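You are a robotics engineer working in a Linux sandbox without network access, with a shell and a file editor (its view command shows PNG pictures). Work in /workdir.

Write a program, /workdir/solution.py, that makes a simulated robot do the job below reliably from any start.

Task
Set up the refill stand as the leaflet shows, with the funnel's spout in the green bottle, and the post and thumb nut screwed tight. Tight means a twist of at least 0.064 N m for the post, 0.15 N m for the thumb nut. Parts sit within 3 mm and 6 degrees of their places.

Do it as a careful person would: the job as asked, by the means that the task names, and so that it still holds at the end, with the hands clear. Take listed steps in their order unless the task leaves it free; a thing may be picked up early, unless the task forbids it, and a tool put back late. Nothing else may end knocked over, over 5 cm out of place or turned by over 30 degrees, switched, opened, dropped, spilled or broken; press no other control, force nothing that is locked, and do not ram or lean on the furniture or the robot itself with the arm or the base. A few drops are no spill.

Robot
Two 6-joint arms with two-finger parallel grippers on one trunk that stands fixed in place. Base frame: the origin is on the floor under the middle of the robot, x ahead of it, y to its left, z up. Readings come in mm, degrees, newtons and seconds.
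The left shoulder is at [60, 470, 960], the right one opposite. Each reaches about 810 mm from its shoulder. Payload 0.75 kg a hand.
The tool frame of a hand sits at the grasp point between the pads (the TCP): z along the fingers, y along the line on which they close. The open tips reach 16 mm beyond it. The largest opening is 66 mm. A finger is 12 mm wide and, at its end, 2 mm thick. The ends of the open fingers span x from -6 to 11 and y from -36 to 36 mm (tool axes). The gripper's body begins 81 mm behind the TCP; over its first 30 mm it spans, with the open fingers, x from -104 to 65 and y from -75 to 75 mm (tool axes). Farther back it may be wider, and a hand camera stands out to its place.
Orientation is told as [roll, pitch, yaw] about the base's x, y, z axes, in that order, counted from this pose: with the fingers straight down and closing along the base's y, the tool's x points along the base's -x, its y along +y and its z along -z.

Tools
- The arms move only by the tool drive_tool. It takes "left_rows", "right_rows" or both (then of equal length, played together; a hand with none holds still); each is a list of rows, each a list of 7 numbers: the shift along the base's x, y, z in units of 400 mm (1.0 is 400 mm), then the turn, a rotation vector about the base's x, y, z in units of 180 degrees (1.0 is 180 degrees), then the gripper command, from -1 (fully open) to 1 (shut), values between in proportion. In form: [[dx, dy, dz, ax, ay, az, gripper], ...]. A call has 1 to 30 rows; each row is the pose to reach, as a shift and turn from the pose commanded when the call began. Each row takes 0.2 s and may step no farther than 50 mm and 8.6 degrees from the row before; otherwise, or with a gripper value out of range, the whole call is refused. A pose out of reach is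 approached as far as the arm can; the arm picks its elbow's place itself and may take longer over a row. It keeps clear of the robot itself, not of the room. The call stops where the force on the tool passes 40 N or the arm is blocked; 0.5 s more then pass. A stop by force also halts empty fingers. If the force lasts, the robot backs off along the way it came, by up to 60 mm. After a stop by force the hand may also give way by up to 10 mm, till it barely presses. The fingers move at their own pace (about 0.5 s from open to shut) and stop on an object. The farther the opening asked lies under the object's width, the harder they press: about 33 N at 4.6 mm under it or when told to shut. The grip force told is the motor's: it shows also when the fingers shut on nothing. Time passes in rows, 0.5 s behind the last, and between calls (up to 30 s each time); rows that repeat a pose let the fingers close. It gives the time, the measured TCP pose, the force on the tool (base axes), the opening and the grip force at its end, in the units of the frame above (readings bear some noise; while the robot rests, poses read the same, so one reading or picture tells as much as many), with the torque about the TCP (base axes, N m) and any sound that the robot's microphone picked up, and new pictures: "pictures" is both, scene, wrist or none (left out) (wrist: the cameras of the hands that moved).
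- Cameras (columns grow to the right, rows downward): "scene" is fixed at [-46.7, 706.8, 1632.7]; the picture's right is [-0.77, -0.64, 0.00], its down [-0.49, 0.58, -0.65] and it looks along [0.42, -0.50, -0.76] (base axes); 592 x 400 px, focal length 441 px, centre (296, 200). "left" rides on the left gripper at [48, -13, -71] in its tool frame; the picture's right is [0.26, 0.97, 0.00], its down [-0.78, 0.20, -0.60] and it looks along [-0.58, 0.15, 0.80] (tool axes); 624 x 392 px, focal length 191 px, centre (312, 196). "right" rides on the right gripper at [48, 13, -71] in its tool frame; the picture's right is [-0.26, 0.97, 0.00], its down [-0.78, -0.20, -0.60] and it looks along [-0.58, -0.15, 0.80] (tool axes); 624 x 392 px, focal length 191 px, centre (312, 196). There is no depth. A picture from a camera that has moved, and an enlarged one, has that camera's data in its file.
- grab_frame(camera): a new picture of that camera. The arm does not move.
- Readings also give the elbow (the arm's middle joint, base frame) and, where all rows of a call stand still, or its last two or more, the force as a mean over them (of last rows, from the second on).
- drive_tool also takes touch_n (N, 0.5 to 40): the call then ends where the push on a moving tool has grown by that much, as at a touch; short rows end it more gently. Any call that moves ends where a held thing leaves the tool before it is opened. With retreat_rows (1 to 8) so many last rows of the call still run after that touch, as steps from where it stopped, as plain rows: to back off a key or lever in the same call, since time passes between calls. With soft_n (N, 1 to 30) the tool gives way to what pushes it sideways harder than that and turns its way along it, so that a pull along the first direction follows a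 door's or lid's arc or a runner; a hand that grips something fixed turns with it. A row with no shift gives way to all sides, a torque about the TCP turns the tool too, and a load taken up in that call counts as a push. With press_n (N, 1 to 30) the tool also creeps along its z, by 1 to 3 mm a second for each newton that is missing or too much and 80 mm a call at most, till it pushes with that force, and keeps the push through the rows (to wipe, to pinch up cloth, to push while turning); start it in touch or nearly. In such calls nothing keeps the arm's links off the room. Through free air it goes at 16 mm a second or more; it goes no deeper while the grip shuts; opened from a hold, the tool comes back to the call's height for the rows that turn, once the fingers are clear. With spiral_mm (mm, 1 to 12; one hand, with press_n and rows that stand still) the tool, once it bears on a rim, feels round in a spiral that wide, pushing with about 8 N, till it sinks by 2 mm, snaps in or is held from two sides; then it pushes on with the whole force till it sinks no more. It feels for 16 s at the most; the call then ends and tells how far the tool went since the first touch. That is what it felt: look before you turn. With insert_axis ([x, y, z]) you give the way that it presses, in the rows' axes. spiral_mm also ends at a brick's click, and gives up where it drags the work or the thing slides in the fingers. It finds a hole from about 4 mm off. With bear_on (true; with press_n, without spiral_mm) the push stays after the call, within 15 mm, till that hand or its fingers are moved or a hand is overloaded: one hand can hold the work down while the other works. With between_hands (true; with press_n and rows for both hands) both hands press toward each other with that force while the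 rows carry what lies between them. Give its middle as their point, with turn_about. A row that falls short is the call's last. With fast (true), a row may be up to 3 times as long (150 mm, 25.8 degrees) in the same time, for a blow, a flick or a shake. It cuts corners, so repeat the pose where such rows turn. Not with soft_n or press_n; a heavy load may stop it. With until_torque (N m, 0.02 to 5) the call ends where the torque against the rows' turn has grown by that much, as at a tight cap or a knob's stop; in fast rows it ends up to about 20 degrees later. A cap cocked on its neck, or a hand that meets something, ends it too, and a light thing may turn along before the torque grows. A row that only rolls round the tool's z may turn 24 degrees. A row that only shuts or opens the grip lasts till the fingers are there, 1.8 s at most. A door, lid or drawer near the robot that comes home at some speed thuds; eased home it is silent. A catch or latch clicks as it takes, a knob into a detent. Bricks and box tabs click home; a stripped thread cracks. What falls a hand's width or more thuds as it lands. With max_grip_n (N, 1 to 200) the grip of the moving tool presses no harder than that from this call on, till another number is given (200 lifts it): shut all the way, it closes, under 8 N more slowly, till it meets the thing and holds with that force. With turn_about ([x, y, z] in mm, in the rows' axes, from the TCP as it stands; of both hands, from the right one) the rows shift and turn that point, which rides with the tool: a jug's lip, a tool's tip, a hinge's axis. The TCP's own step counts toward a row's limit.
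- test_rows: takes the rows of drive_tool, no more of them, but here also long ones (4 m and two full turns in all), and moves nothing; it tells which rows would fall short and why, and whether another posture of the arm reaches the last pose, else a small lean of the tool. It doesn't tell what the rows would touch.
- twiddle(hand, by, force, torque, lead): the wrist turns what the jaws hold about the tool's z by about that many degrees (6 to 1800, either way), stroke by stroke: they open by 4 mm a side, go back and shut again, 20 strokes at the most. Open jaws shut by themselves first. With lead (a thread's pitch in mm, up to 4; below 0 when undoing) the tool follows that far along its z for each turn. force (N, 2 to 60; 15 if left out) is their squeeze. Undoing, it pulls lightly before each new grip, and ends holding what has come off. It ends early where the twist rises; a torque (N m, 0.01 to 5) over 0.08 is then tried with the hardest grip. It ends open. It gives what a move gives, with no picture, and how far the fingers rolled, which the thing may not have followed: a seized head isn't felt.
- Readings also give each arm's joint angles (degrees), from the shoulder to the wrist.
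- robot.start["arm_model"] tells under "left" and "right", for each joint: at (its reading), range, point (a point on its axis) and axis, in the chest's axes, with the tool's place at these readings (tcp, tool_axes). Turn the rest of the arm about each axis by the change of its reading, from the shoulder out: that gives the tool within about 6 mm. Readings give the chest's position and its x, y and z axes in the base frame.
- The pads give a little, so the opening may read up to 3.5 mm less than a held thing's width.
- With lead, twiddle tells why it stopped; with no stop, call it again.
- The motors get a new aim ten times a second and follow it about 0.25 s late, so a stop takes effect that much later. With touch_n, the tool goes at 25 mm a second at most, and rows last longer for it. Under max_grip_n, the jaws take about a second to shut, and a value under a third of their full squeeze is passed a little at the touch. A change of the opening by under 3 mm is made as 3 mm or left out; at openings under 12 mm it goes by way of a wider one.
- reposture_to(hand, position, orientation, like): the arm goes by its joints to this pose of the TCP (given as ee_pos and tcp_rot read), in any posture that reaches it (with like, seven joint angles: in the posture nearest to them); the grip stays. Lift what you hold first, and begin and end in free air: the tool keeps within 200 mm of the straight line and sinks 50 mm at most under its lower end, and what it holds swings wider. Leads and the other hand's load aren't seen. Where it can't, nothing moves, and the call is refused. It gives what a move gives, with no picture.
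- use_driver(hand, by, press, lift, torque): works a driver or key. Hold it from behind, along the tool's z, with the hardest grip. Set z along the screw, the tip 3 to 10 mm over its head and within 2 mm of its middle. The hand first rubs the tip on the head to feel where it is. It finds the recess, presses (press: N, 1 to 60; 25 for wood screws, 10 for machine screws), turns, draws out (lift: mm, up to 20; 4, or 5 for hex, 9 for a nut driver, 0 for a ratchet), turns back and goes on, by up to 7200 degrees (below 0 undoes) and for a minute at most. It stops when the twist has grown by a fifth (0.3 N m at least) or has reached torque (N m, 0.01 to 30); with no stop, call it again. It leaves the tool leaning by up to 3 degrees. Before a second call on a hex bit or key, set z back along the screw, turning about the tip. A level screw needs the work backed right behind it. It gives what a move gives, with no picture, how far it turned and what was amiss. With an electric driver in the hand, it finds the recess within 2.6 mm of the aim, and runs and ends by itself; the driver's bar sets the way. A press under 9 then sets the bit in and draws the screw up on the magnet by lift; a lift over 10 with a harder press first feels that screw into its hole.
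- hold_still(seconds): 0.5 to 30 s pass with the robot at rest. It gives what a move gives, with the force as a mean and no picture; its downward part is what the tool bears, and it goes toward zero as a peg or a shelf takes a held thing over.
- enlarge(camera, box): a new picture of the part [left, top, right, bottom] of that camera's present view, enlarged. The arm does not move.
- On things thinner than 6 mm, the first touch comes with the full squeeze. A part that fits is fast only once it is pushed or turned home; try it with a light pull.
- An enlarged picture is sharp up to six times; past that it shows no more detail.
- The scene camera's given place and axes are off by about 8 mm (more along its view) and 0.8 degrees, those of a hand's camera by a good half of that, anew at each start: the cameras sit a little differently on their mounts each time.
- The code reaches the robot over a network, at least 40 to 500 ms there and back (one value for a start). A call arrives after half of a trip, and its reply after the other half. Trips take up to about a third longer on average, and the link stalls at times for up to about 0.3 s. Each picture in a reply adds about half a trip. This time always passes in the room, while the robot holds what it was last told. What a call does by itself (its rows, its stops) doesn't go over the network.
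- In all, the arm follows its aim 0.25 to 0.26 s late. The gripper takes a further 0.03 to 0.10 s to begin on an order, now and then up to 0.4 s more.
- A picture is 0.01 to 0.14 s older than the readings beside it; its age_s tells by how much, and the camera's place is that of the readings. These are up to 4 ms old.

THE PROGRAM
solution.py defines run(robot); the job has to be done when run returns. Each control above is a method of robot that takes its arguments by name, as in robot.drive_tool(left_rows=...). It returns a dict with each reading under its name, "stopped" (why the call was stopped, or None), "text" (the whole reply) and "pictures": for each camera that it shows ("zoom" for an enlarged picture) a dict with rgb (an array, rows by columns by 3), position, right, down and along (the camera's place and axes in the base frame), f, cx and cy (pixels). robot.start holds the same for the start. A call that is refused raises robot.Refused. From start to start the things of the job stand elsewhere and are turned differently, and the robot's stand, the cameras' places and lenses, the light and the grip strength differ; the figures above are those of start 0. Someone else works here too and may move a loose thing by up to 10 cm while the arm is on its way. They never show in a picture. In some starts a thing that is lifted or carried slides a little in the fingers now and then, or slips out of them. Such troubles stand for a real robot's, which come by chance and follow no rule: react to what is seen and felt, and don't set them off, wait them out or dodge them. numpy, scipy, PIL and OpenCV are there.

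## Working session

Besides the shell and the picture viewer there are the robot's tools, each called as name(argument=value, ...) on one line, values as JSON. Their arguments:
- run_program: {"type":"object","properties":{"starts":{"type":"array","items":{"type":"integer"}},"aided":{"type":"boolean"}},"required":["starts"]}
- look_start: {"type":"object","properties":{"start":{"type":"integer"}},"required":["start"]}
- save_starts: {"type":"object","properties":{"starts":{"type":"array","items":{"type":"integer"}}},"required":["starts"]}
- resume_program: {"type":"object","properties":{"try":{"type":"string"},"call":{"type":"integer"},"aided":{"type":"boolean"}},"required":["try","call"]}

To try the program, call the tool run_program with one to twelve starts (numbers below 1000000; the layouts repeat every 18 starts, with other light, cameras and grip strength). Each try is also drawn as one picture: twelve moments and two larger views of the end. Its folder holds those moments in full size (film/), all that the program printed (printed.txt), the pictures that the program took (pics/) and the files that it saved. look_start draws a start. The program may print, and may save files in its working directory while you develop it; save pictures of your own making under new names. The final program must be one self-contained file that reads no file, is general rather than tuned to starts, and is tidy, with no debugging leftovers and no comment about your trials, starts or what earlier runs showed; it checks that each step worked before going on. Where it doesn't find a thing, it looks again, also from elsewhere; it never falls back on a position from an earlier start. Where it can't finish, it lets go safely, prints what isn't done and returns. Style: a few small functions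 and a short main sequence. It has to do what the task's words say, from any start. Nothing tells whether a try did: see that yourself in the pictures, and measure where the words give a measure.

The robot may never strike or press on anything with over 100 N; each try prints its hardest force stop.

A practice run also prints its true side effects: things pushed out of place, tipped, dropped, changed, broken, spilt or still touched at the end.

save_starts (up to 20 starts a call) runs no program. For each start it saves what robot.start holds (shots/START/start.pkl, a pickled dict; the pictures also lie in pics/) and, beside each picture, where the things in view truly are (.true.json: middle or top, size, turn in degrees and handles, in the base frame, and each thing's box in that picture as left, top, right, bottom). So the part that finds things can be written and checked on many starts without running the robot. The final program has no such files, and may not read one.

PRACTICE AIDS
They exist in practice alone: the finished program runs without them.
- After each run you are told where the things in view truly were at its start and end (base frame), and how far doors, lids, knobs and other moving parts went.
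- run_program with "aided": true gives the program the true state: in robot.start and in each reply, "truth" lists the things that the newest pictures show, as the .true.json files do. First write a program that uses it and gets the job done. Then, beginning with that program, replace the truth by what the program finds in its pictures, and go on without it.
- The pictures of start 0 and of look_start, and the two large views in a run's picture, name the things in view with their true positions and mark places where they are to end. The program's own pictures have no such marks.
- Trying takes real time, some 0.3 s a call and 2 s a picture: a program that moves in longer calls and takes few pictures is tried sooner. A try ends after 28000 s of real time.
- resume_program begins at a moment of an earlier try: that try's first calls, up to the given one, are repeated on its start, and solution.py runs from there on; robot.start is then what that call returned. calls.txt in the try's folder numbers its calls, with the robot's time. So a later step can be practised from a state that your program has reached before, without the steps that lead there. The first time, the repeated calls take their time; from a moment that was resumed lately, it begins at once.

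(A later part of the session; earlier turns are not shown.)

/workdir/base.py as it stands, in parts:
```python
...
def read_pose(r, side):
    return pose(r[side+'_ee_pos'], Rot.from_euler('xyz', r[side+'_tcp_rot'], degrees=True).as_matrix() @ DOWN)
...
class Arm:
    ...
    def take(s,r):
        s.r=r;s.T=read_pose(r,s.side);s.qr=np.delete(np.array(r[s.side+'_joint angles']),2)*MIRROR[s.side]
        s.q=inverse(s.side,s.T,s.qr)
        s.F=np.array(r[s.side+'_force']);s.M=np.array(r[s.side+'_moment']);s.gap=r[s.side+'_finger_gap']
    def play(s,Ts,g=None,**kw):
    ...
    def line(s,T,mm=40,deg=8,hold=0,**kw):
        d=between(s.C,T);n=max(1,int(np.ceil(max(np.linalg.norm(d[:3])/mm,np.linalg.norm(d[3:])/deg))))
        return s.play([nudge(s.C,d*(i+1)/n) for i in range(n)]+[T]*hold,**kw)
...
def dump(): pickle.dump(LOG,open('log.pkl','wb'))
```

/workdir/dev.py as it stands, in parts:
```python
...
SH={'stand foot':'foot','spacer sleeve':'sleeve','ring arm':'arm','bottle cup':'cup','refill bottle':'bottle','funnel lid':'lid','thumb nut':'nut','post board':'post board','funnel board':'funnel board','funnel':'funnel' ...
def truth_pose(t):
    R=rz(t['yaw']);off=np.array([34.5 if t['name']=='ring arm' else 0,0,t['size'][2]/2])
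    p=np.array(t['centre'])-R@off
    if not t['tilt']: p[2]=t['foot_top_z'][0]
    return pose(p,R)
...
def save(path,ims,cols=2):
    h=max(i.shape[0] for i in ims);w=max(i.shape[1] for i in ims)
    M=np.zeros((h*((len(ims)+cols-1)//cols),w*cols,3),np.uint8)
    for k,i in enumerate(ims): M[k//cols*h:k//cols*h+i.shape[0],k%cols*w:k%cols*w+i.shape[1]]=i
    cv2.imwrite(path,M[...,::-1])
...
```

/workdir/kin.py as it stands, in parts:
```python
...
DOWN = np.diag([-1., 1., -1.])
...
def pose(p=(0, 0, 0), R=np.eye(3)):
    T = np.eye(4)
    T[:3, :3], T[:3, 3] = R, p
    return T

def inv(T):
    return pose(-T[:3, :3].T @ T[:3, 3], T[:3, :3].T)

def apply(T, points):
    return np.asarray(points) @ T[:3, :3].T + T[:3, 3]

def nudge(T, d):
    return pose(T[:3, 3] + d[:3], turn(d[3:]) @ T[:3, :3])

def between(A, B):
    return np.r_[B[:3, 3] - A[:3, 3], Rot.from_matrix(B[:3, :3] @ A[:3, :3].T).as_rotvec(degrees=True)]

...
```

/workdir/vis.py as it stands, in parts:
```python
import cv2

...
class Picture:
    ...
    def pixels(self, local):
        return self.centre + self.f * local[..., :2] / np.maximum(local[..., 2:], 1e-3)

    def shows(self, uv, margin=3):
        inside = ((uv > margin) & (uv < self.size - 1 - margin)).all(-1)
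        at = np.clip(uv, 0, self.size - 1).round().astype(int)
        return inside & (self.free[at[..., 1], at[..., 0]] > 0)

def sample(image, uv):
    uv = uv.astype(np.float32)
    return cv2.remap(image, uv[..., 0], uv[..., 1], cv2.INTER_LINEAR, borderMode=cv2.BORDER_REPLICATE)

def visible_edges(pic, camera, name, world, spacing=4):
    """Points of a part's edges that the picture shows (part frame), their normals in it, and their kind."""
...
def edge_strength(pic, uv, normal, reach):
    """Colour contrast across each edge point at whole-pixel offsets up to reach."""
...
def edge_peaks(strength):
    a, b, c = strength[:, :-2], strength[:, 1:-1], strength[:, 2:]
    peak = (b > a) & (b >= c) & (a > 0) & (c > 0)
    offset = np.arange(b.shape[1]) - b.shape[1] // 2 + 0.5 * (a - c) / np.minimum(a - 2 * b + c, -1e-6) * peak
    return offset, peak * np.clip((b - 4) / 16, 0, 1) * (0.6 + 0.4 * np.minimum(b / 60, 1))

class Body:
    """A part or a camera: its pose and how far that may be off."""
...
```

View /workdir/v/a.png

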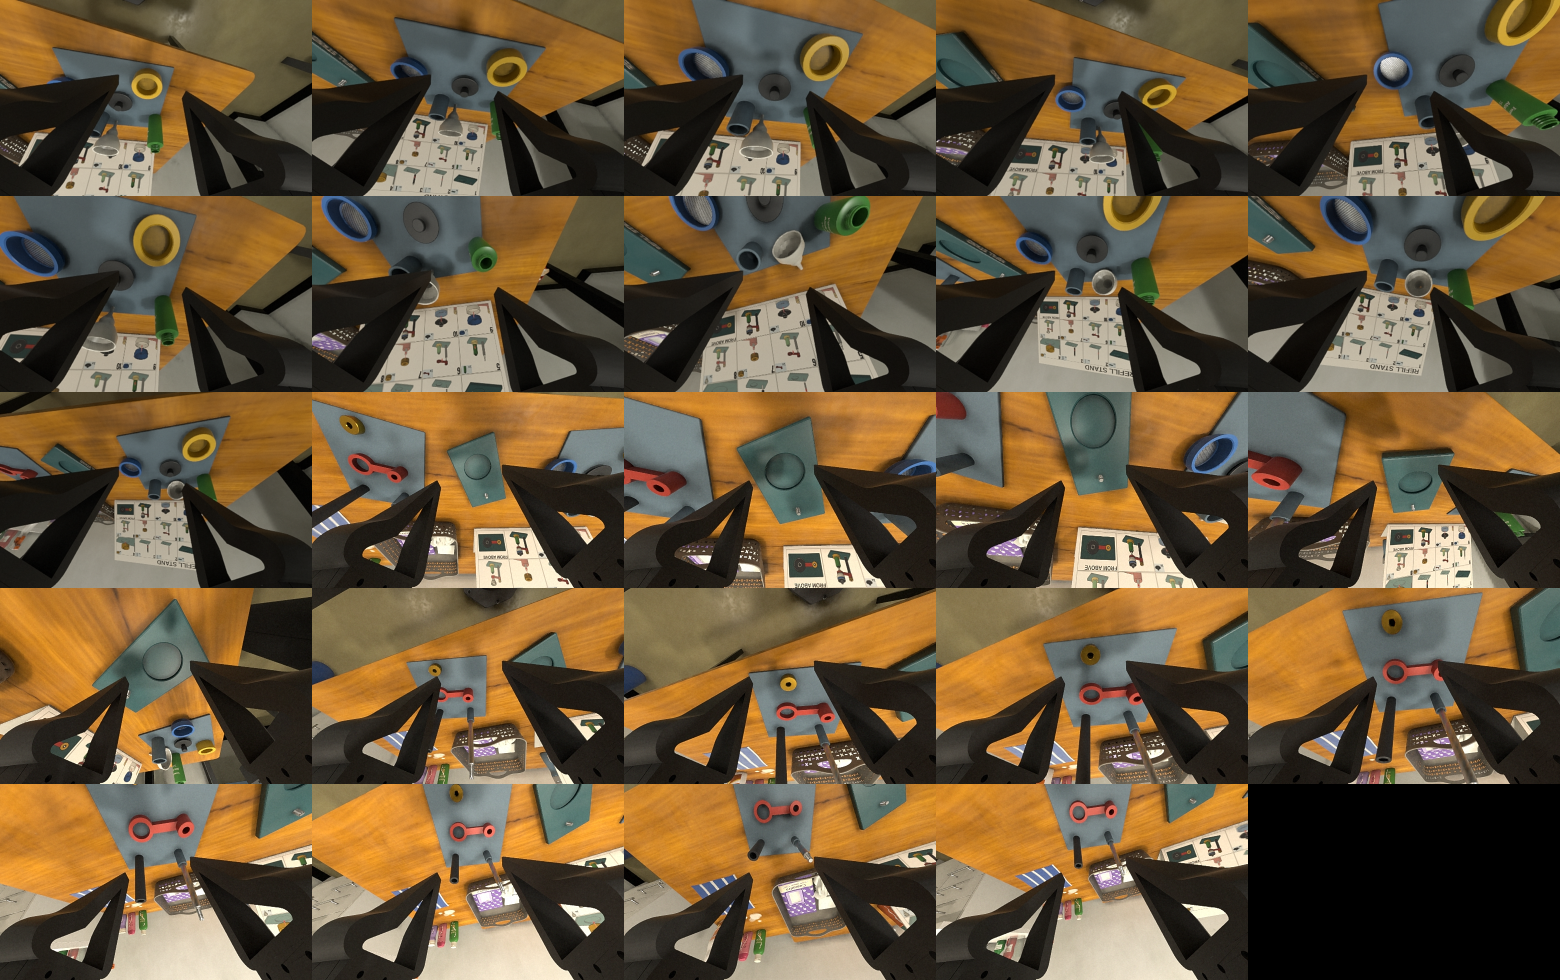

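```bash
cd /workdir; cat > t3.py <<'E'
from dev import *
L=pickle.load(open('runs/006_start12/log.pkl','rb'))
F=[l for l in L if l['tag']=='fingers']
print([(l['side'],l['r'][l['side']+'_finger_gap']) for l in F])
def g(im,sc=1.5):
    im=(255*(im/255.)**.5).astype(np.uint8);im=cv2.resize(im,None,fx=sc,fy=sc,interpolation=cv2.INTER_CUBIC)
    for x in range(0,624,50): cv2.putText(im,str(x),(int(x*sc),10),0,.35,(0,0,255));cv2.line(im,(int(x*sc),0),(int(x*sc),1000),(0,0,255),1) if x%100==0 else 0
    for y in range(0,392,50): cv2.putText(im,str(y),(0,int(y*sc)),0,.35,(0,0,255));cv2.line(im,(0,int(y*sc)),(1000,int(y*sc)),(0,0,255),1) if y%100==0 else 0
    return im
save('v/a.png',[g(F[k]['pics'][0]['rgb']) for k in (0,2,4,5)])
E
python3 t3.py
```

```text
[('right', 66.0), ('right', 49.9), ('right', 33.1), ('right', 17.0), ('right', 0.0), ('left', 66.0), ('left', 49.9), ('left', 33.1), ('left', 17.0), ('left', 0.0)]
```

View /workdir/v/a.png

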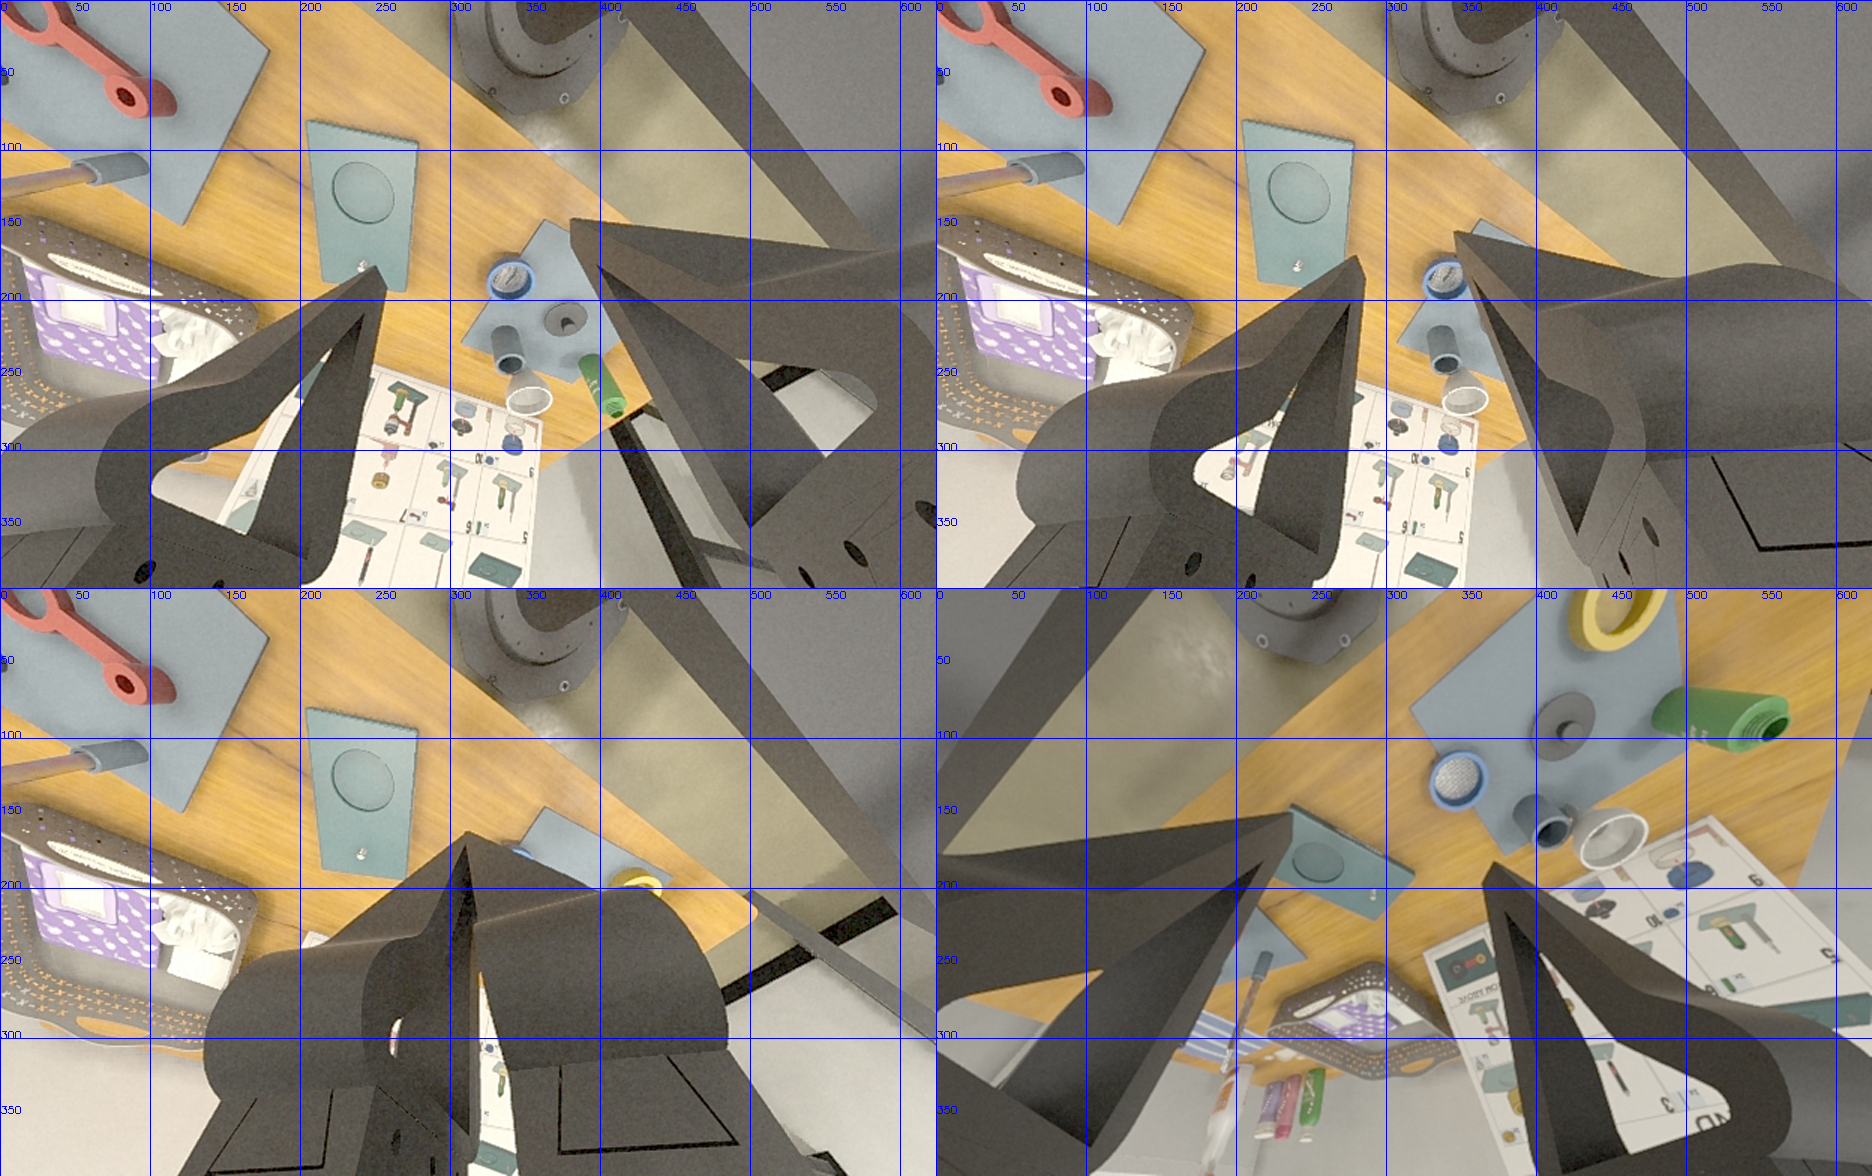

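```bash
cd /workdir; cat > t4.py <<'E'
from dev import *
from scipy.optimize import least_squares
exec(open('base.py').read())
sets=[]
for s in (0,7,12):
    L=pickle.load(open(f'runs/006_start{s}/log.pkl','rb'))
    for side in('right','left'):
        F=[l for l in L if l['tag']=='fingers' and l['side']==side]
        M=inv(read_pose(F[0]['r'],side))@Picture(F[0]['pics'][0]).told
        if s==0: print(side,M)
        sets.append((M,[(l['r'][side+'_finger_gap'],Picture(p)) for l in F[:3] for p in l['pics']]))
def lines(x):
    # far tip, near tip inner, near tip outer, far base, outer base
    a=np.array([x[0],x[1],16+x[2]]);b=np.array([x[3],x[4],16+x[5]]);c=np.array([x[6],x[7],16+x[8]])
    return [(a,np.array([x[9],x[10],-45.])),(a,b),(c,np.array([x[11],x[12],-14.]))]
def pts(x,gap):
    P=[];D=[]
    for sg in(-1,1):
        for (a,b),n,lo in zip(lines(x),(30,8,20),(.06,.2,.08)):
            t=np.linspace(lo,1-lo,n)[:,None];p=a+(b-a)*t
            P.append((p+[0,gap/2,0])*[1,sg,1]);D.append(np.tile((b-a)*[1,sg,1],(n,1)))
    return np.vstack(P),np.vstack(D)
x0=np.array([-6,0,0,6,0,0,6,2,0,-6,1,15,14.])
M,ims=sets[4];pic=ims[0][1]
def r0(v):
    x=x0.copy();x[9:]=v[:4];C=nudge(M,v[4:]);out=[]
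    for sg,obs in((-1,[(258,192),(249,177),(225,368),(150,238)]),(1,[(380,163),(380,146),(490,350),(560,166)])):
        l=[[pic.pixels(apply(inv(C),(p+[0,33,0])*[1,sg,1])) for p in ab] for ab in lines(x)]
        out+=list(l[0][0]-obs[0])+list(l[2][0]-obs[1])
        for (a,b),o in((l[0],obs[2]),(l[2],obs[3])):
            d=(b-a)/np.linalg.norm(b-a);e=o-a;out.append(d[0]*e[1]-d[1]*e[0])
    return np.r_[out,v[4:7]/4,v[7:]/.5]
v=least_squares(r0,np.r_[x0[9:],np.zeros(6)]);print(v.x,v.fun)
x=x0.copy();x[9:]=v.x[:4]
ds=np.zeros((6,6))
import itertools
for k,(M,ims) in enumerate(sets):
    best=(-1,)
    gap,pic=ims[0];P,D=pts(x,gap)
    g=cv2.GaussianBlur(pic.soft.mean(2),(0,0),1.5);gx=cv2.Sobel(g,cv2.CV_32F,1,0)/8;gy=cv2.Sobel(g,cv2.CV_32F,0,1)/8
    for d in itertools.product(np.arange(-9,9.1,.75),repeat=3):
        C=inv(nudge(M,np.r_[d,0,0,0]));uv=pic.pixels(apply(C,P));t=pic.pixels(apply(C,P+D*.01))-uv;t/=np.linalg.norm(t,axis=1,keepdims=True)
        sc=np.minimum(np.abs(sample(gx,uv[None])[0]*t[:,1]-sample(gy,uv[None])[0]*t[:,0]),10).sum()
        if sc>best[0]: best=(sc,d)
    ds[k,:3]=best[1];print(best)
for it,width in enumerate((1.5,1,.6,.4,.3,.2,.2)):
    obs=[]
    for k,(M,ims) in enumerate(sets):
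        for gap,pic in ims:
            P,D=pts(x,gap);C=inv(nudge(M,ds[k]));loc=apply(C,P);uv=pic.pixels(loc);t=pic.pixels(apply(C,P+D*.01))-uv;t/=np.linalg.norm(t,axis=1,keepdims=True);n=t[:,::-1]*[1,-1]
            off,w=edge_peaks(edge_strength(pic,uv,n,20));sg=np.hypot(width*pic.f/loc[:,2],.7)[:,None]
            w=w*np.exp(-.5*(off/sg)**2);ok=(w.sum(1)>.2)&pic.shows(uv)
            if gap<40: ok&=(np.arange(len(ok))%58>=38)|(np.arange(len(ok))//58==(k%2))
            obs.append((k,gap,pic,n,(uv*n).sum(1)+(w*off).sum(1)/(w.sum(1)+1e-9),ok))
    def res(v):
        out=[(v[:13]-x0)/np.array([1,.3,.1,1,.3,.5,1,1,.5,20,20,20,20])*1,[(v[0]+v[3])*20],(v[13:].reshape(6,6)/[2.5,2.5,2.5,.3,.3,.3]).ravel()]
        for k,gap,pic,n,pl,ok in obs:
            uv=pic.pixels(apply(inv(nudge(sets[k][0],v[13+6*k:19+6*k])),pts(v[:13],gap)[0]))
            out.append(((uv*n).sum(1)-pl)[ok]/1.)
        return np.concatenate(out)
    s=least_squares(res,np.r_[x,ds.ravel()],loss='soft_l1',max_nfev=6);x=s.x[:13];ds=s.x[13:].reshape(6,6)
    print(x,np.std(s.fun[50:]),len(s.fun))
print(ds)
out=[]
for k,j in((4,0),(4,1),(5,3),(1,0)):
    gap,pic=sets[k][1][j];im=cv2.resize(pic.rgb,None,fx=1.4,fy=1.4)
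    for uv in pic.pixels(apply(inv(nudge(sets[k][0],ds[k])),pts(x,gap)[0])): cv2.circle(im,tuple(((uv+.5)*1.4-.5).round().astype(int).tolist()),1,(255,0,255),-1)
    out.append(im)
save('v/a.png',out)
pickle.dump(ds,open('mounts.pkl','wb'))
E
python3 t4.py
```

```text
right [[ -0.26  -0.78  -0.58  48.46]
 [  0.97  -0.21  -0.15  12.39]
 [ -0.    -0.6    0.8  -70.58]
 [  0.     0.     0.     1.  ]]
left [[  0.25  -0.78  -0.58  47.85]
 [  0.97   0.2    0.15 -12.07]
 [ -0.    -0.6    0.8  -72.18]
 [  0.     0.     0.     1.  ]]
[-34.2   11.64   8.83  22.13   0.67  -1.58  -1.52  -0.04  -0.09   0.09] [ 2.26  0.77 -1.43 -0.98 -0.    0.   -1.83  3.01  1.03 -2.54  0.    0.    0.17 -0.39 -0.38 -0.09 -0.18  0.18]
(np.float64(1040.8305571529586), (np.float64(-4.5), np.float64(3.0), np.float64(0.75)))
(np.float64(1051.8253495324045), (np.float64(2.25), np.float64(0.0), np.float64(0.0)))
(np.float64(1025.0616238221114), (np.float64(0.75), np.float64(1.5), np.float64(-9.0)))
(np.float64(1036.4411808632728), (np.float64(2.25), np.float64(0.0), np.float64(-9.0)))
(np.float64(1045.0027374738283), (np.float64(0.0), np.float64(-1.5), np.float64(0.0)))
(np.float64(982.2577406970191), (np.float64(-0.75), np.float64(3.0), np.float64(6.0)))
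[ -4.06  -0.37  -0.95   4.08  -0.12   0.48   4.58   3.08   0.52 -34.01   9.81  10.11  18.38] 1.403521237387368 3242
[ -3.92  -0.48  -0.85   3.93   0.03   0.37   4.48   3.31   0.6  -33.35   8.94  10.05  18.18] 0.8769307987173622 3274
[ -4.48  -0.14  -0.29   4.48   0.01   0.06   5.16   2.14  -0.22 -25.63   5.7   11.31  15.  ] 0.3983267725593783 3271
[ -4.95  -0.1    0.11   4.95  -0.01   0.31   4.8    2.16  -0.02 -26.48   5.88  10.89  15.23] 0.2876736706281087 3342
[ -5.02  -0.08  -0.     5.02  -0.02   0.09   4.74   2.05  -0.04 -26.4    5.85  10.82  15.13] 0.26890585866348266 3334
[ -5.02  -0.07  -0.     5.02  -0.     0.13   4.75   2.03  -0.04 -26.37   5.85  10.83  15.11] 0.24814285028429603 3328
[ -5.02  -0.07  -0.     5.02  -0.     0.14   4.75   2.03  -0.04 -26.37   5.85  10.83  15.11] 0.24904944015492472 3328
[[-5.36  2.17  0.71 -0.07 -0.02  0.07]
 [ 0.99  0.16  0.98  0.33 -0.15 -0.51]
 [-0.79  0.8  -8.04  0.07  0.13 -0.06]
 [ 1.2  -0.15 -6.61  0.39 -0.57 -0.71]
 [-1.17 -1.75  0.76  0.2   0.08 -0.08]
 [-1.75  3.28  5.44  0.01  0.17 -0.2 ]]
```

View /workdir/v/a.png

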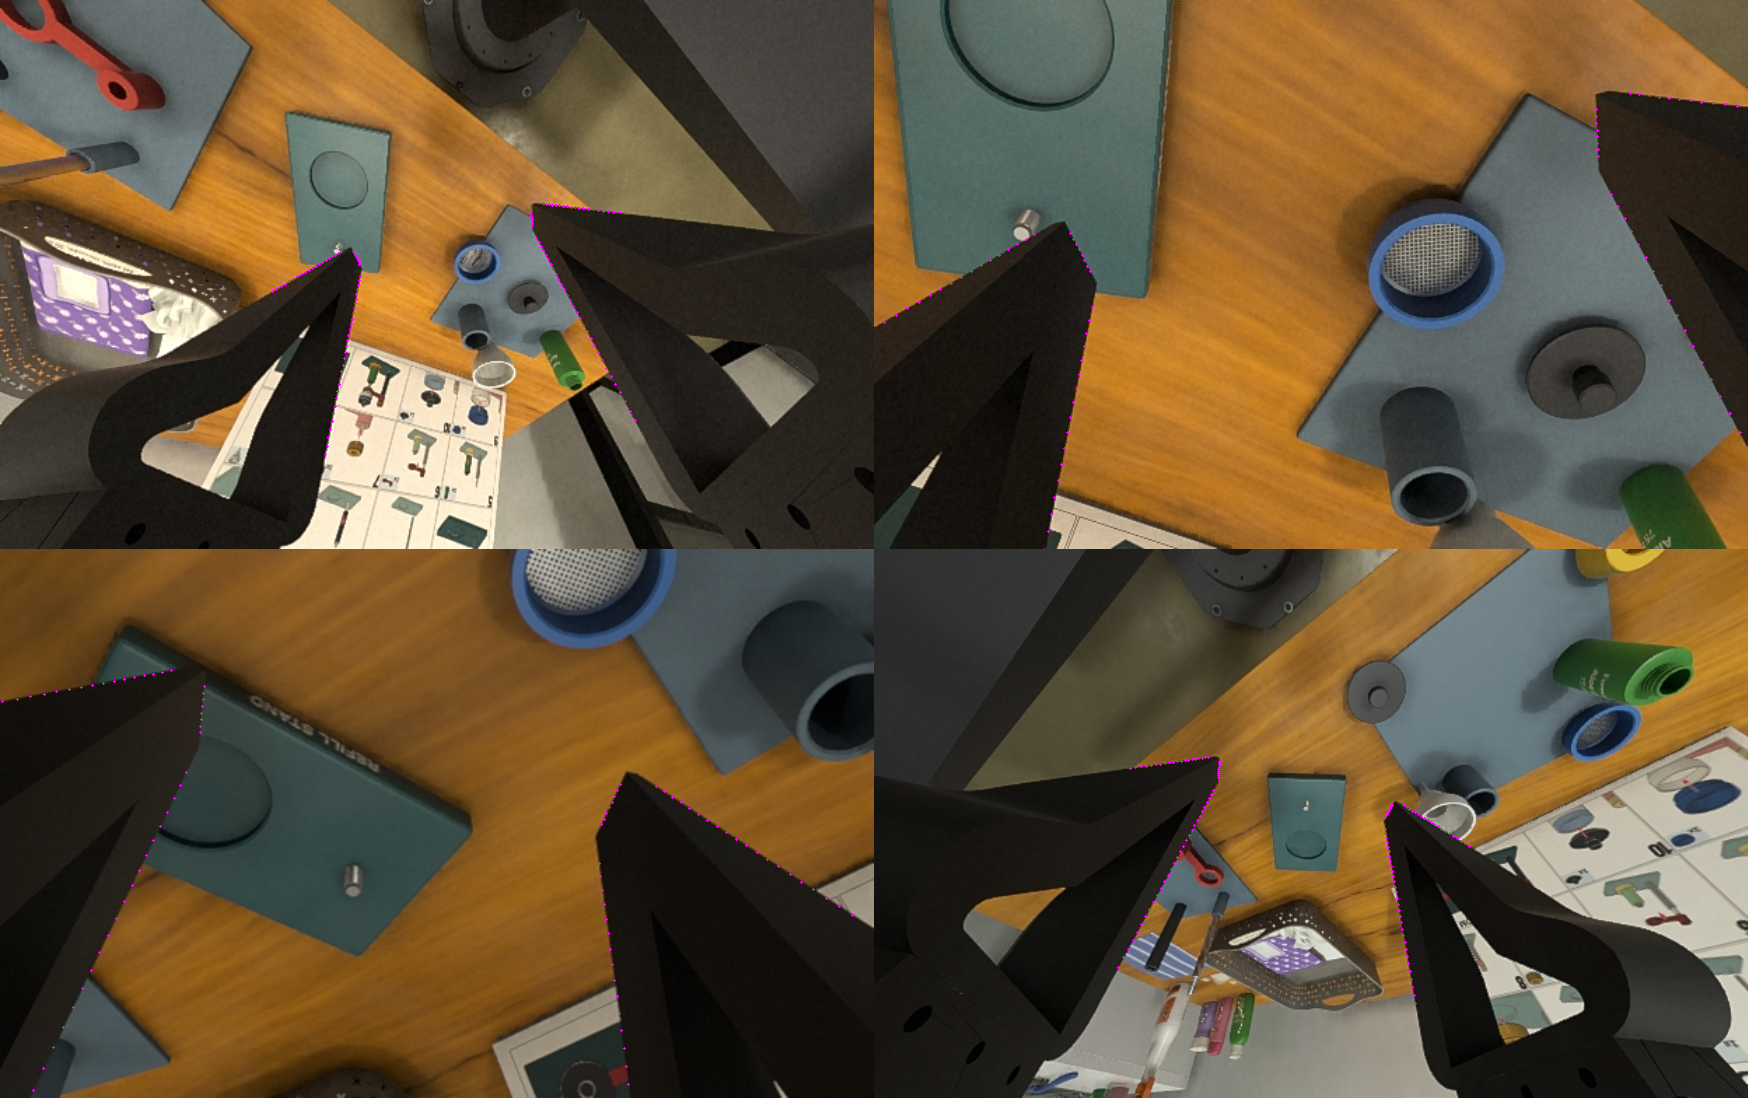

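```bash
cd /workdir
cat >> shapes.py <<'E'

FINGER_EDGES = np.array([[(-5.02, -0.07, 16), (-26.37, 5.85, -45)], [(-5.02, -0.07, 16), (5.02, 0, 16.1)],
                         [(4.75, 2.03, 16), (10.83, 15.11, -14)]])
FINGER_HULLS = [np.array([(-5, 0, 16), (5, 0, 16), (5, 2, 16), (-27, 5.8, -46), (12, 17, -18), (14, 5, -46), (-20, 5, -70), (14, 5, -62)]),
                np.array([(12, 16, -16), (14, 25, -25), (15, 33, -38), (15, 34, -50), (15, 30, -62), (14, 5, -62), (-20, 5, -70), (-20, 35, -38)])]
E
cat >> vis.py <<'E'

def mask_fingers(pic, mount, gap):
    """Blanks what the hand's own fingers hide; mount is the camera's pose in the tool frame."""
    for side in (-1, 1):
        for hull in FINGER_HULLS:
            uv = pic.pixels(apply(inv(mount), (hull + [0, gap / 2, 0]) * [1, side, 1]))
            cv2.fillConvexPoly(pic.free, cv2.convexHull(np.clip(uv, -2e4, 2e4).round().astype(np.int32)), 0)
    pic.free = cv2.erode(pic.free, np.ones((3, 3), np.uint8), iterations=2 + int(pic.f / 300))

def find_mount(shots, nominal):
    """The camera's true pose in the tool frame, from the fingers' outlines; shots are (picture, opening)."""
    line = np.repeat([0, 1, 2], (30, 8, 20))
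    t = np.r_[np.linspace(.06, .94, 30), np.linspace(.2, .8, 8), np.linspace(.08, .92, 20)][:, None]
    run = (FINGER_EDGES[:, 1] - FINGER_EDGES[:, 0])[line]
    outward = np.array([(-.3, -1, 0), (0, -.5, 1), (1, 1, 0)])[line]
    both = lambda v: np.vstack([v * [1, -1, 1], v])

    def outline(pic, gap, M):
        P = both(FINGER_EDGES[line, 0] + run * t + [0, gap / 2, 0])
        uv, ahead, out = (pic.pixels(apply(inv(M), P + d)) for d in (0, both(run) / 100, both(outward)))
        normal = (ahead - uv)[:, ::-1] * [1, -1]
        normal *= (np.sign((normal * (out - uv)).sum(1)) / np.linalg.norm(normal, axis=1))[:, None]
        return P, uv, normal

    pic, gap = shots[0]
    P, _, normal = outline(pic, gap, nominal)
    shifts = np.mgrid[-12:12.1:1, -12:12.1:1, -12:12.1:1].reshape(3, -1).T
    uv = pic.pixels(apply(inv(nominal), P - shifts[:, None]))
    grey = pic.soft.mean(2)
    contrast = sample(grey, uv + 2 * normal) - sample(grey, uv - 2 * normal)
    d = np.r_[shifts[np.clip(contrast, -25, 25).sum(1).argmax()], 0, 0, 0]
    for width in (1., .6, .4, .3, .2, .2):
        seen = []
        for pic, gap in shots:
            P, uv, normal = outline(pic, gap, nudge(nominal, d))
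            offset, w = edge_peaks(edge_strength(pic, uv, normal, 20))
            w = w * np.exp(-0.5 * (offset / np.hypot(width * pic.f / 90, 0.7)) ** 2)
            ok = w.sum(1) > 0.2
            seen.append((pic, P[ok], normal[ok], ((uv * normal).sum(1) + (w * offset).sum(1) / (w.sum(1) + 1e-9))[ok]))
        d = least_squares(lambda v: np.concatenate([v / [3, 3, 3, .3, .3, .3]] + [
            (pic.pixels(apply(inv(nudge(nominal, v)), P)) * n).sum(1) - at for pic, P, n, at in seen]), d, loss='soft_l1').x
    return nudge(nominal, d), sum(len(s[1]) for s in seen) / len(shots) / 116
E
sed -i 's/^import cv2/import cv2\nfrom scipy.optimize import least_squares/' vis.py
cat >> dev.py <<'E'
def read_pose(r, side):
    return pose(r[side+'_ee_pos'], Rot.from_euler('xyz', r[side+'_tcp_rot'], degrees=True).as_matrix() @ DOWN)
def nominal(s,side):
    st=pickle.load(open(f'/workdir/shots/{s}/start.pkl','rb'))
    return inv(read_pose(st,side))@Picture(st['pictures'][side]).told
def mounts(s):
    L=pickle.load(open(f'/workdir/runs/006_start{s}/log.pkl','rb'));out={}
    for side in('right','left'):
        F=[l for l in L if l['tag']=='fingers' and l['side']==side]
        out[side]=find_mount([(Picture(p),l['r'][side+'_finger_gap']) for l in F[:2] for p in l['pics']],nominal(s,side))[0]
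    return out
E
cat > t5.py <<'E'
from dev import *
for side in('right','left'):
    A=np.array([between(nominal(0,side),nominal(s,side)) for s in range(18)]);print(nominal(0,side)[:3,3],A.mean(0),A.std(0))
out=[]
for s in (0,7,12):
    L=pickle.load(open(f'runs/006_start{s}/log.pkl','rb'))
    for side in('right','left'):
        F=[l for l in L if l['tag']=='fingers' and l['side']==side];N=nominal(s,side)
        for k in (1,2):
            M,q=find_mount([(Picture(p),l['r'][side+'_finger_gap']) for l in F[:k] for p in l['pics']],N);print(s,side,between(N,M),round(q,2))
        if s==12:
          for l in F[::2]:
            p=Picture(l['pics'][0]);mask_fingers(p,M,l['r'][side+'_finger_gap']);im=p.rgb.copy();im[p.free==0,2]=200;out.append(im)
save('v/a.png',out,3)
E
python3 t5.py
```

```text
[ 47.75  12.   -70.62] [ 0.38  0.8   0.05  0.    0.03 -0.03] [0.39 0.39 0.12 0.06 0.06 0.04]
[ 47.22 -12.18 -72.19] [ 0.98 -0.69  0.34  0.03  0.04 -0.11] [0.62 0.53 0.17 0.04 0.07 0.06]
0 right [-4.55  2.46  0.74 -0.11 -0.1   0.11] 0.84
0 right [-4.61  2.51  0.74 -0.08 -0.06  0.13] 0.87
0 left [ 1.69  0.32  0.97  0.36 -0.11 -0.52] 0.84
0 left [ 1.64  0.25  0.99  0.33 -0.09 -0.55] 0.87
7 right [-0.68  1.   -8.01  0.16  0.   -0.09] 0.91
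7 right [-0.77  0.98 -8.06  0.16  0.07 -0.09] 0.91
7 left [ 1.29  0.4  -6.85  0.28 -0.51 -0.75] 0.9
7 left [ 1.24  0.47 -6.84  0.31 -0.48 -0.74] 0.91
12 right [-1.23 -2.05  0.44  0.11 -0.04 -0.11] 0.82
12 right [-1.35 -2.    0.46  0.14  0.02 -0.09] 0.86
12 left [-1.45  2.22  5.89 -0.05 -0.03 -0.24] 0.76
12 left [-1.66  2.48  5.77  0.09  0.13 -0.19] 0.81
```

View /workdir/v/a.png

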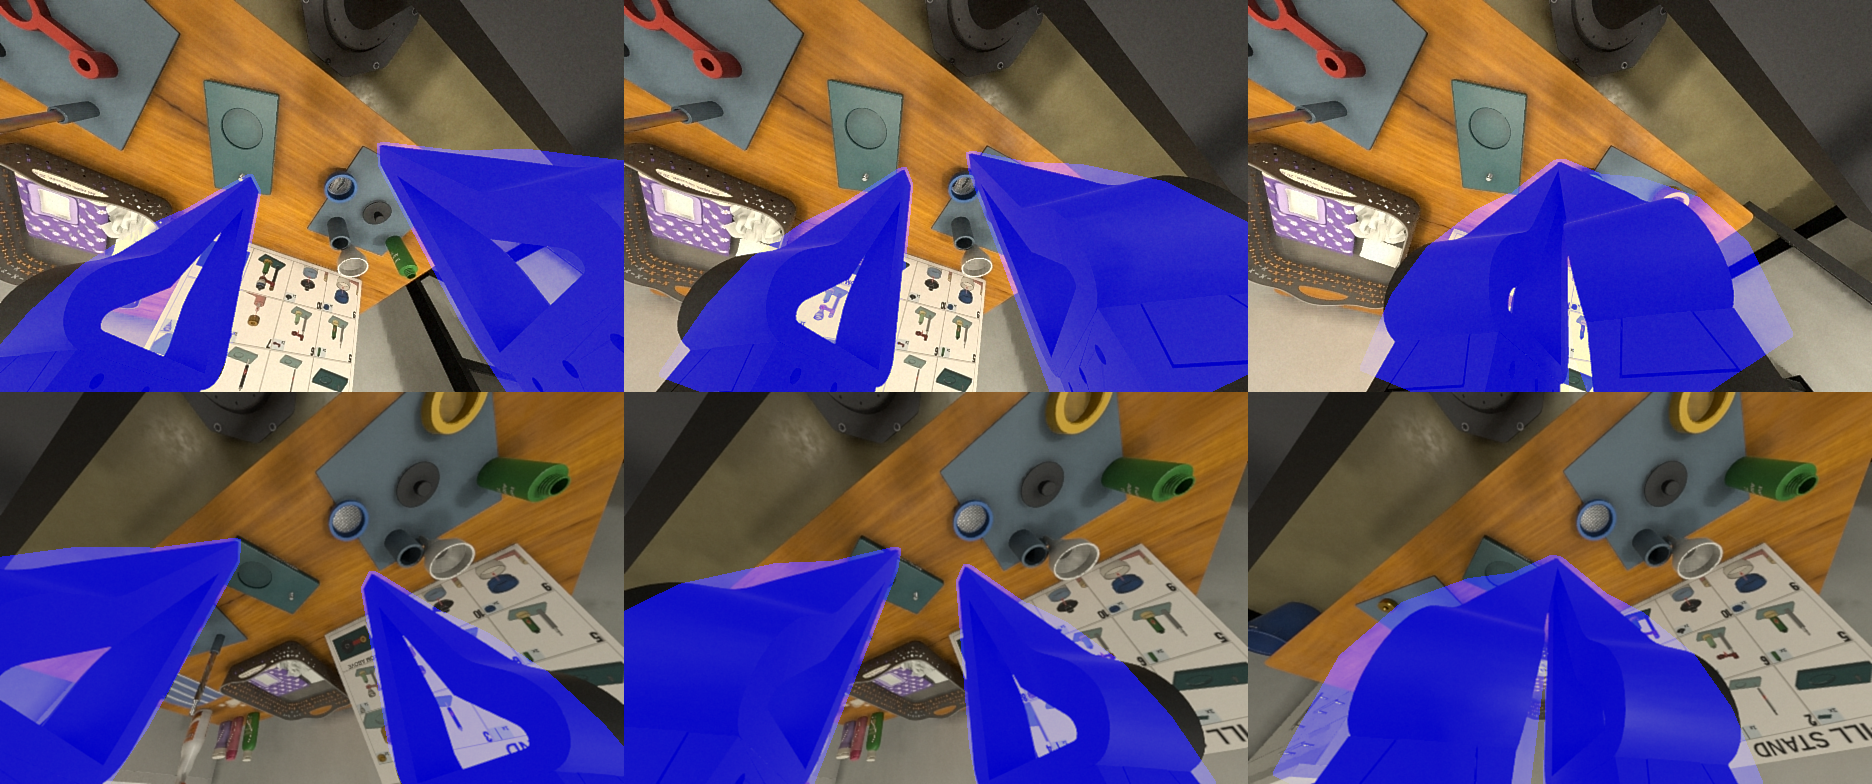

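```bash
cd /workdir; python3 - <<'E'
s=open('shapes.py').read()
s=s.replace("(12, 16, -16), (14, 25, -25), (15, 33, -38), (15, 34, -50), (15, 30, -62)","(12, 16, -16), (14, 30, -24), (15, 38, -32), (15, 39, -42), (15, 30, -62)")
open('shapes.py','w').write(s)
E
cat > t6.py <<'E'
from dev import *
import itertools
def coarse(pic,cam,parts):
    world={n:b.T for n,b in parts.items()};P=[];N=[]
    for n in parts:
        e,nn=visible_edges(pic,cam.T,n,world);k=e[:,9]>0;P.append(apply(world[n],e[k,:3]));N.append(nn[k])
    P=np.vstack(P);N=np.vstack(N)
    if len(P)<30: return
    g=cv2.GaussianBlur(pic.soft,(0,0),1.5);gx=cv2.Sobel(g,cv2.CV_32F,1,0)/8;gy=cv2.Sobel(g,cv2.CV_32F,0,1)/8
    gx[pic.free==0]=0;gy[pic.free==0]=0
    ws=np.array(list(itertools.product(np.arange(-8,8.1,.8),repeat=3)))
    Rs=Rot.from_rotvec(ws,degrees=True).as_matrix()
    P=P[::2];N=N[::2]
    loc=np.einsum('nj,kji->kni',P-cam.T[:3,3],Rs@cam.T[:3,:3]);uv=pic.pixels(loc)
    s=np.minimum(np.linalg.norm(sample(gx,uv)*N[:,:1]+sample(gy,uv)*N[:,1:],axis=2),8).sum(1)
    cam.T=nudge(cam.T,np.r_[0,0,0,ws[s.argmax()]]);cam.prior=cam.T.copy()
def world_of(L):
    T={}
    for l in L:
        for t in l['truth']:
            if t['name'] in SH and not t['tilt']: T.setdefault(SH[t['name']],t)
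    return {n:Body(truth_pose(t),(.4,.4,.02),(.02,.02,.3)) for n,t in T.items()}
if __name__=='__main__':
  for s in (0,7,12):
    L=pickle.load(open(f'runs/006_start{s}/log.pkl','rb'));parts=world_of(L);Ms=mounts(s);views=[];ls=[]
    for l in L:
        if l['cam']=='scene' or l['tag']=='fingers': continue
        side=l['side'];pic=Picture(l['pics'][0]);mask_fingers(pic,Ms[side],66)
        l['read']=pic.told@inv(nominal(s,side))
        cam=Body(l['read']@Ms[side],8,3)
        coarse(pic,cam,parts)
        fixed={n:Body(b.T,.1,.02) for n,b in parts.items()}
        fit([(pic,cam)],fixed,reach=7)
        if cam.score>.5 and cam.seen>100: views.append((pic,cam));ls.append(l)
    print(s,len(views))
    fit(views,parts,reach=1.5)
    out=[]
    for (pic,cam),l in zip(views,ls):
        true=cam.T@inv(Ms[l['side']]);out.append((l['side'],l['tag'],l['read'],true,l['r'],l['C'],np.sqrt(np.diag(cam.cov))))
        if s==12 and len(out)%4==0: print(l['side'][0],l['tag'],between(l['read'],true),round(cam.score,2),cam.seen,between(read_pose(l['r'],l['side']),l['read']))
    for n,b in parts.items():
        if s==12: print(n,between(b.prior,b.T),round(b.score,2))
    pickle.dump(out,open(f'cal{s}.pkl','wb'))
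E
time python3 t6.py
```

```text
0 99
7 99
12 99
r pose [-4.14 -2.96 -0.41  1.36  2.61 -2.93] 0.72 283 [-0.5   0.43  0.16  0.04  0.01  0.01]
r step [-1.88 -7.7   5.58 -0.19  3.23 -2.5 ] 0.76 205 [ 0.71  0.51 -0.01  0.17  0.02  0.01]
r pose [ 1.82 -8.03  2.18  0.84  2.55 -2.54] 0.73 243 [ 0.74  0.91 -0.09  0.14  0.1   0.05]
r pose [-4.39 -4.1   2.99  1.57  2.6  -1.98] 0.7 373 [-0.37  0.23  0.35 -0.   -0.04 -0.03]
r step [-4.47 -4.09  3.03  1.56  2.56 -2.  ] 0.69 373 [-0.15  0.13  0.16 -0.03 -0.01  0.04]
r pose [-4.56 -5.93  3.29  0.94  2.81 -2.35] 0.73 499 [ 0.01 -0.2  -0.05  0.   -0.05  0.03]
r step [-4.3  -7.25  0.82  0.47  3.31 -2.35] 0.73 508 [ 0.38 -0.13 -0.07  0.06 -0.03  0.04]
r pose [-4.51 -6.33  2.75 -0.2   2.99 -2.18] 0.74 382 [ 0.11  0.11 -0.07  0.04  0.02 -0.01]
r pose [-2.31 -4.64 -2.3   1.47  2.4  -2.99] 0.73 301 [-0.38  0.76 -0.31 -0.04  0.05 -0.08]
r step [-2.37 -4.67 -2.45  1.48  2.37 -3.02] 0.73 301 [-0.68  0.72 -0.19 -0.03  0.1   0.03]
r pose [-3.59 -8.84 -2.66  0.98  3.12 -2.96] 0.73 557 [ 0.17 -0.35 -0.08  0.01 -0.02 -0.04]
r step [-1.65 -3.02 -0.35  1.21  2.19 -2.95] 0.7 312 [-0.41  0.53 -0.12  0.01  0.14 -0.01]
l pose [ 2.92  0.19  0.08  1.95 -3.4   2.78] 0.71 337 [-1.46 -0.27  0.07 -0.08  0.11 -0.03]
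l pose [-1.29 -1.23  0.74  2.83 -4.02  3.82] 0.71 445 [ 0.03 -0.16 -0.27 -0.05 -0.06  0.02]
l step [-1.75 -1.35  0.47  2.88 -4.16  3.73] 0.7 438 [-0.06 -0.03 -0.13 -0.08 -0.06 -0.03]
l pose [-1.16 -4.38  1.1   2.5  -4.3   3.36] 0.74 348 [-0.07  0.62 -0.31  0.03 -0.05 -0.  ]
l step [ 5.53  7.26  3.83  3.99 -3.68  2.4 ] 0.72 512 [-1.16 -0.16 -0.24 -0.1   0.11 -0.01]
l pose [ 5.14 -9.48  8.21  1.29 -3.47  0.9 ] 0.71 238 [-0.01  1.68  0.2   0.16 -0.04  0.08]
l pose [-5.   -8.63 -0.16  1.63 -5.15  3.02] 0.74 375 [ 0.59  0.61 -0.07  0.03 -0.1  -0.03]
l step [-4.72 -8.62 -0.05  1.63 -5.19  3.03] 0.74 373 [ 0.18  0.56 -0.15  0.   -0.09 -0.03]
l pose [ 1.04  0.41  0.26  2.16 -3.47  2.41] 0.69 424 [-0.98 -0.45 -0.04 -0.01  0.03 -0.08]
l step [-0.21  0.72  0.59  2.78 -4.03  4.02] 0.75 353 [-1.11 -0.38 -0.36 -0.08  0.03  0.03]
l pose [ 2.91  2.66 -2.83  3.03 -2.79  2.81] 0.7 459 [-1.4  -0.78 -0.02 -0.05  0.1  -0.08]
l step [-2.59 -6.87  7.97 -0.38 -5.14  1.41] 0.71 228 [ 0.33  0.21  0.23  0.03 -0.01 -0.07]
foot [ 0.37 -0.16 -0.05  0.04  0.07  0.07] 0.76
sleeve [-0.33 -3.3  -0.03 -0.04 -0.03 -0.05] 0.81
arm [ 0.79  0.07 -0.02  0.04 -0.01  0.8 ] 0.42
cup [-0.53  2.24  0.04  0.    0.   -0.  ] 0.81
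bottle [ 0.59  1.87 -0.05  0.01 -0.02 -0.44] 0.72
funnel [ 0.75  2.07  0.03  0.   -0.02 -0.  ] 0.67
strainer [ 0.43  1.49 -0.01 -0.   -0.01 -0.  ] 0.72
lid [-0.36  1.61 -0.08  0.01 -0.01 -0.01] 0.64
post [ 0.71 -2.06  0.01  0.01  0.03 -0.  ] 0.69
nut [-0.79 -2.04 -0.03 -0.    0.   -0.01] 0.7
post board [-0.56 -2.7   0.1   0.05  0.02 -0.47] 0.83
funnel board [-0.6   2.38  0.08 -0.07 -0.03  0.11] 0.77
real	2m22.831s
user	2m18.101s
sys	0m7.216s
```

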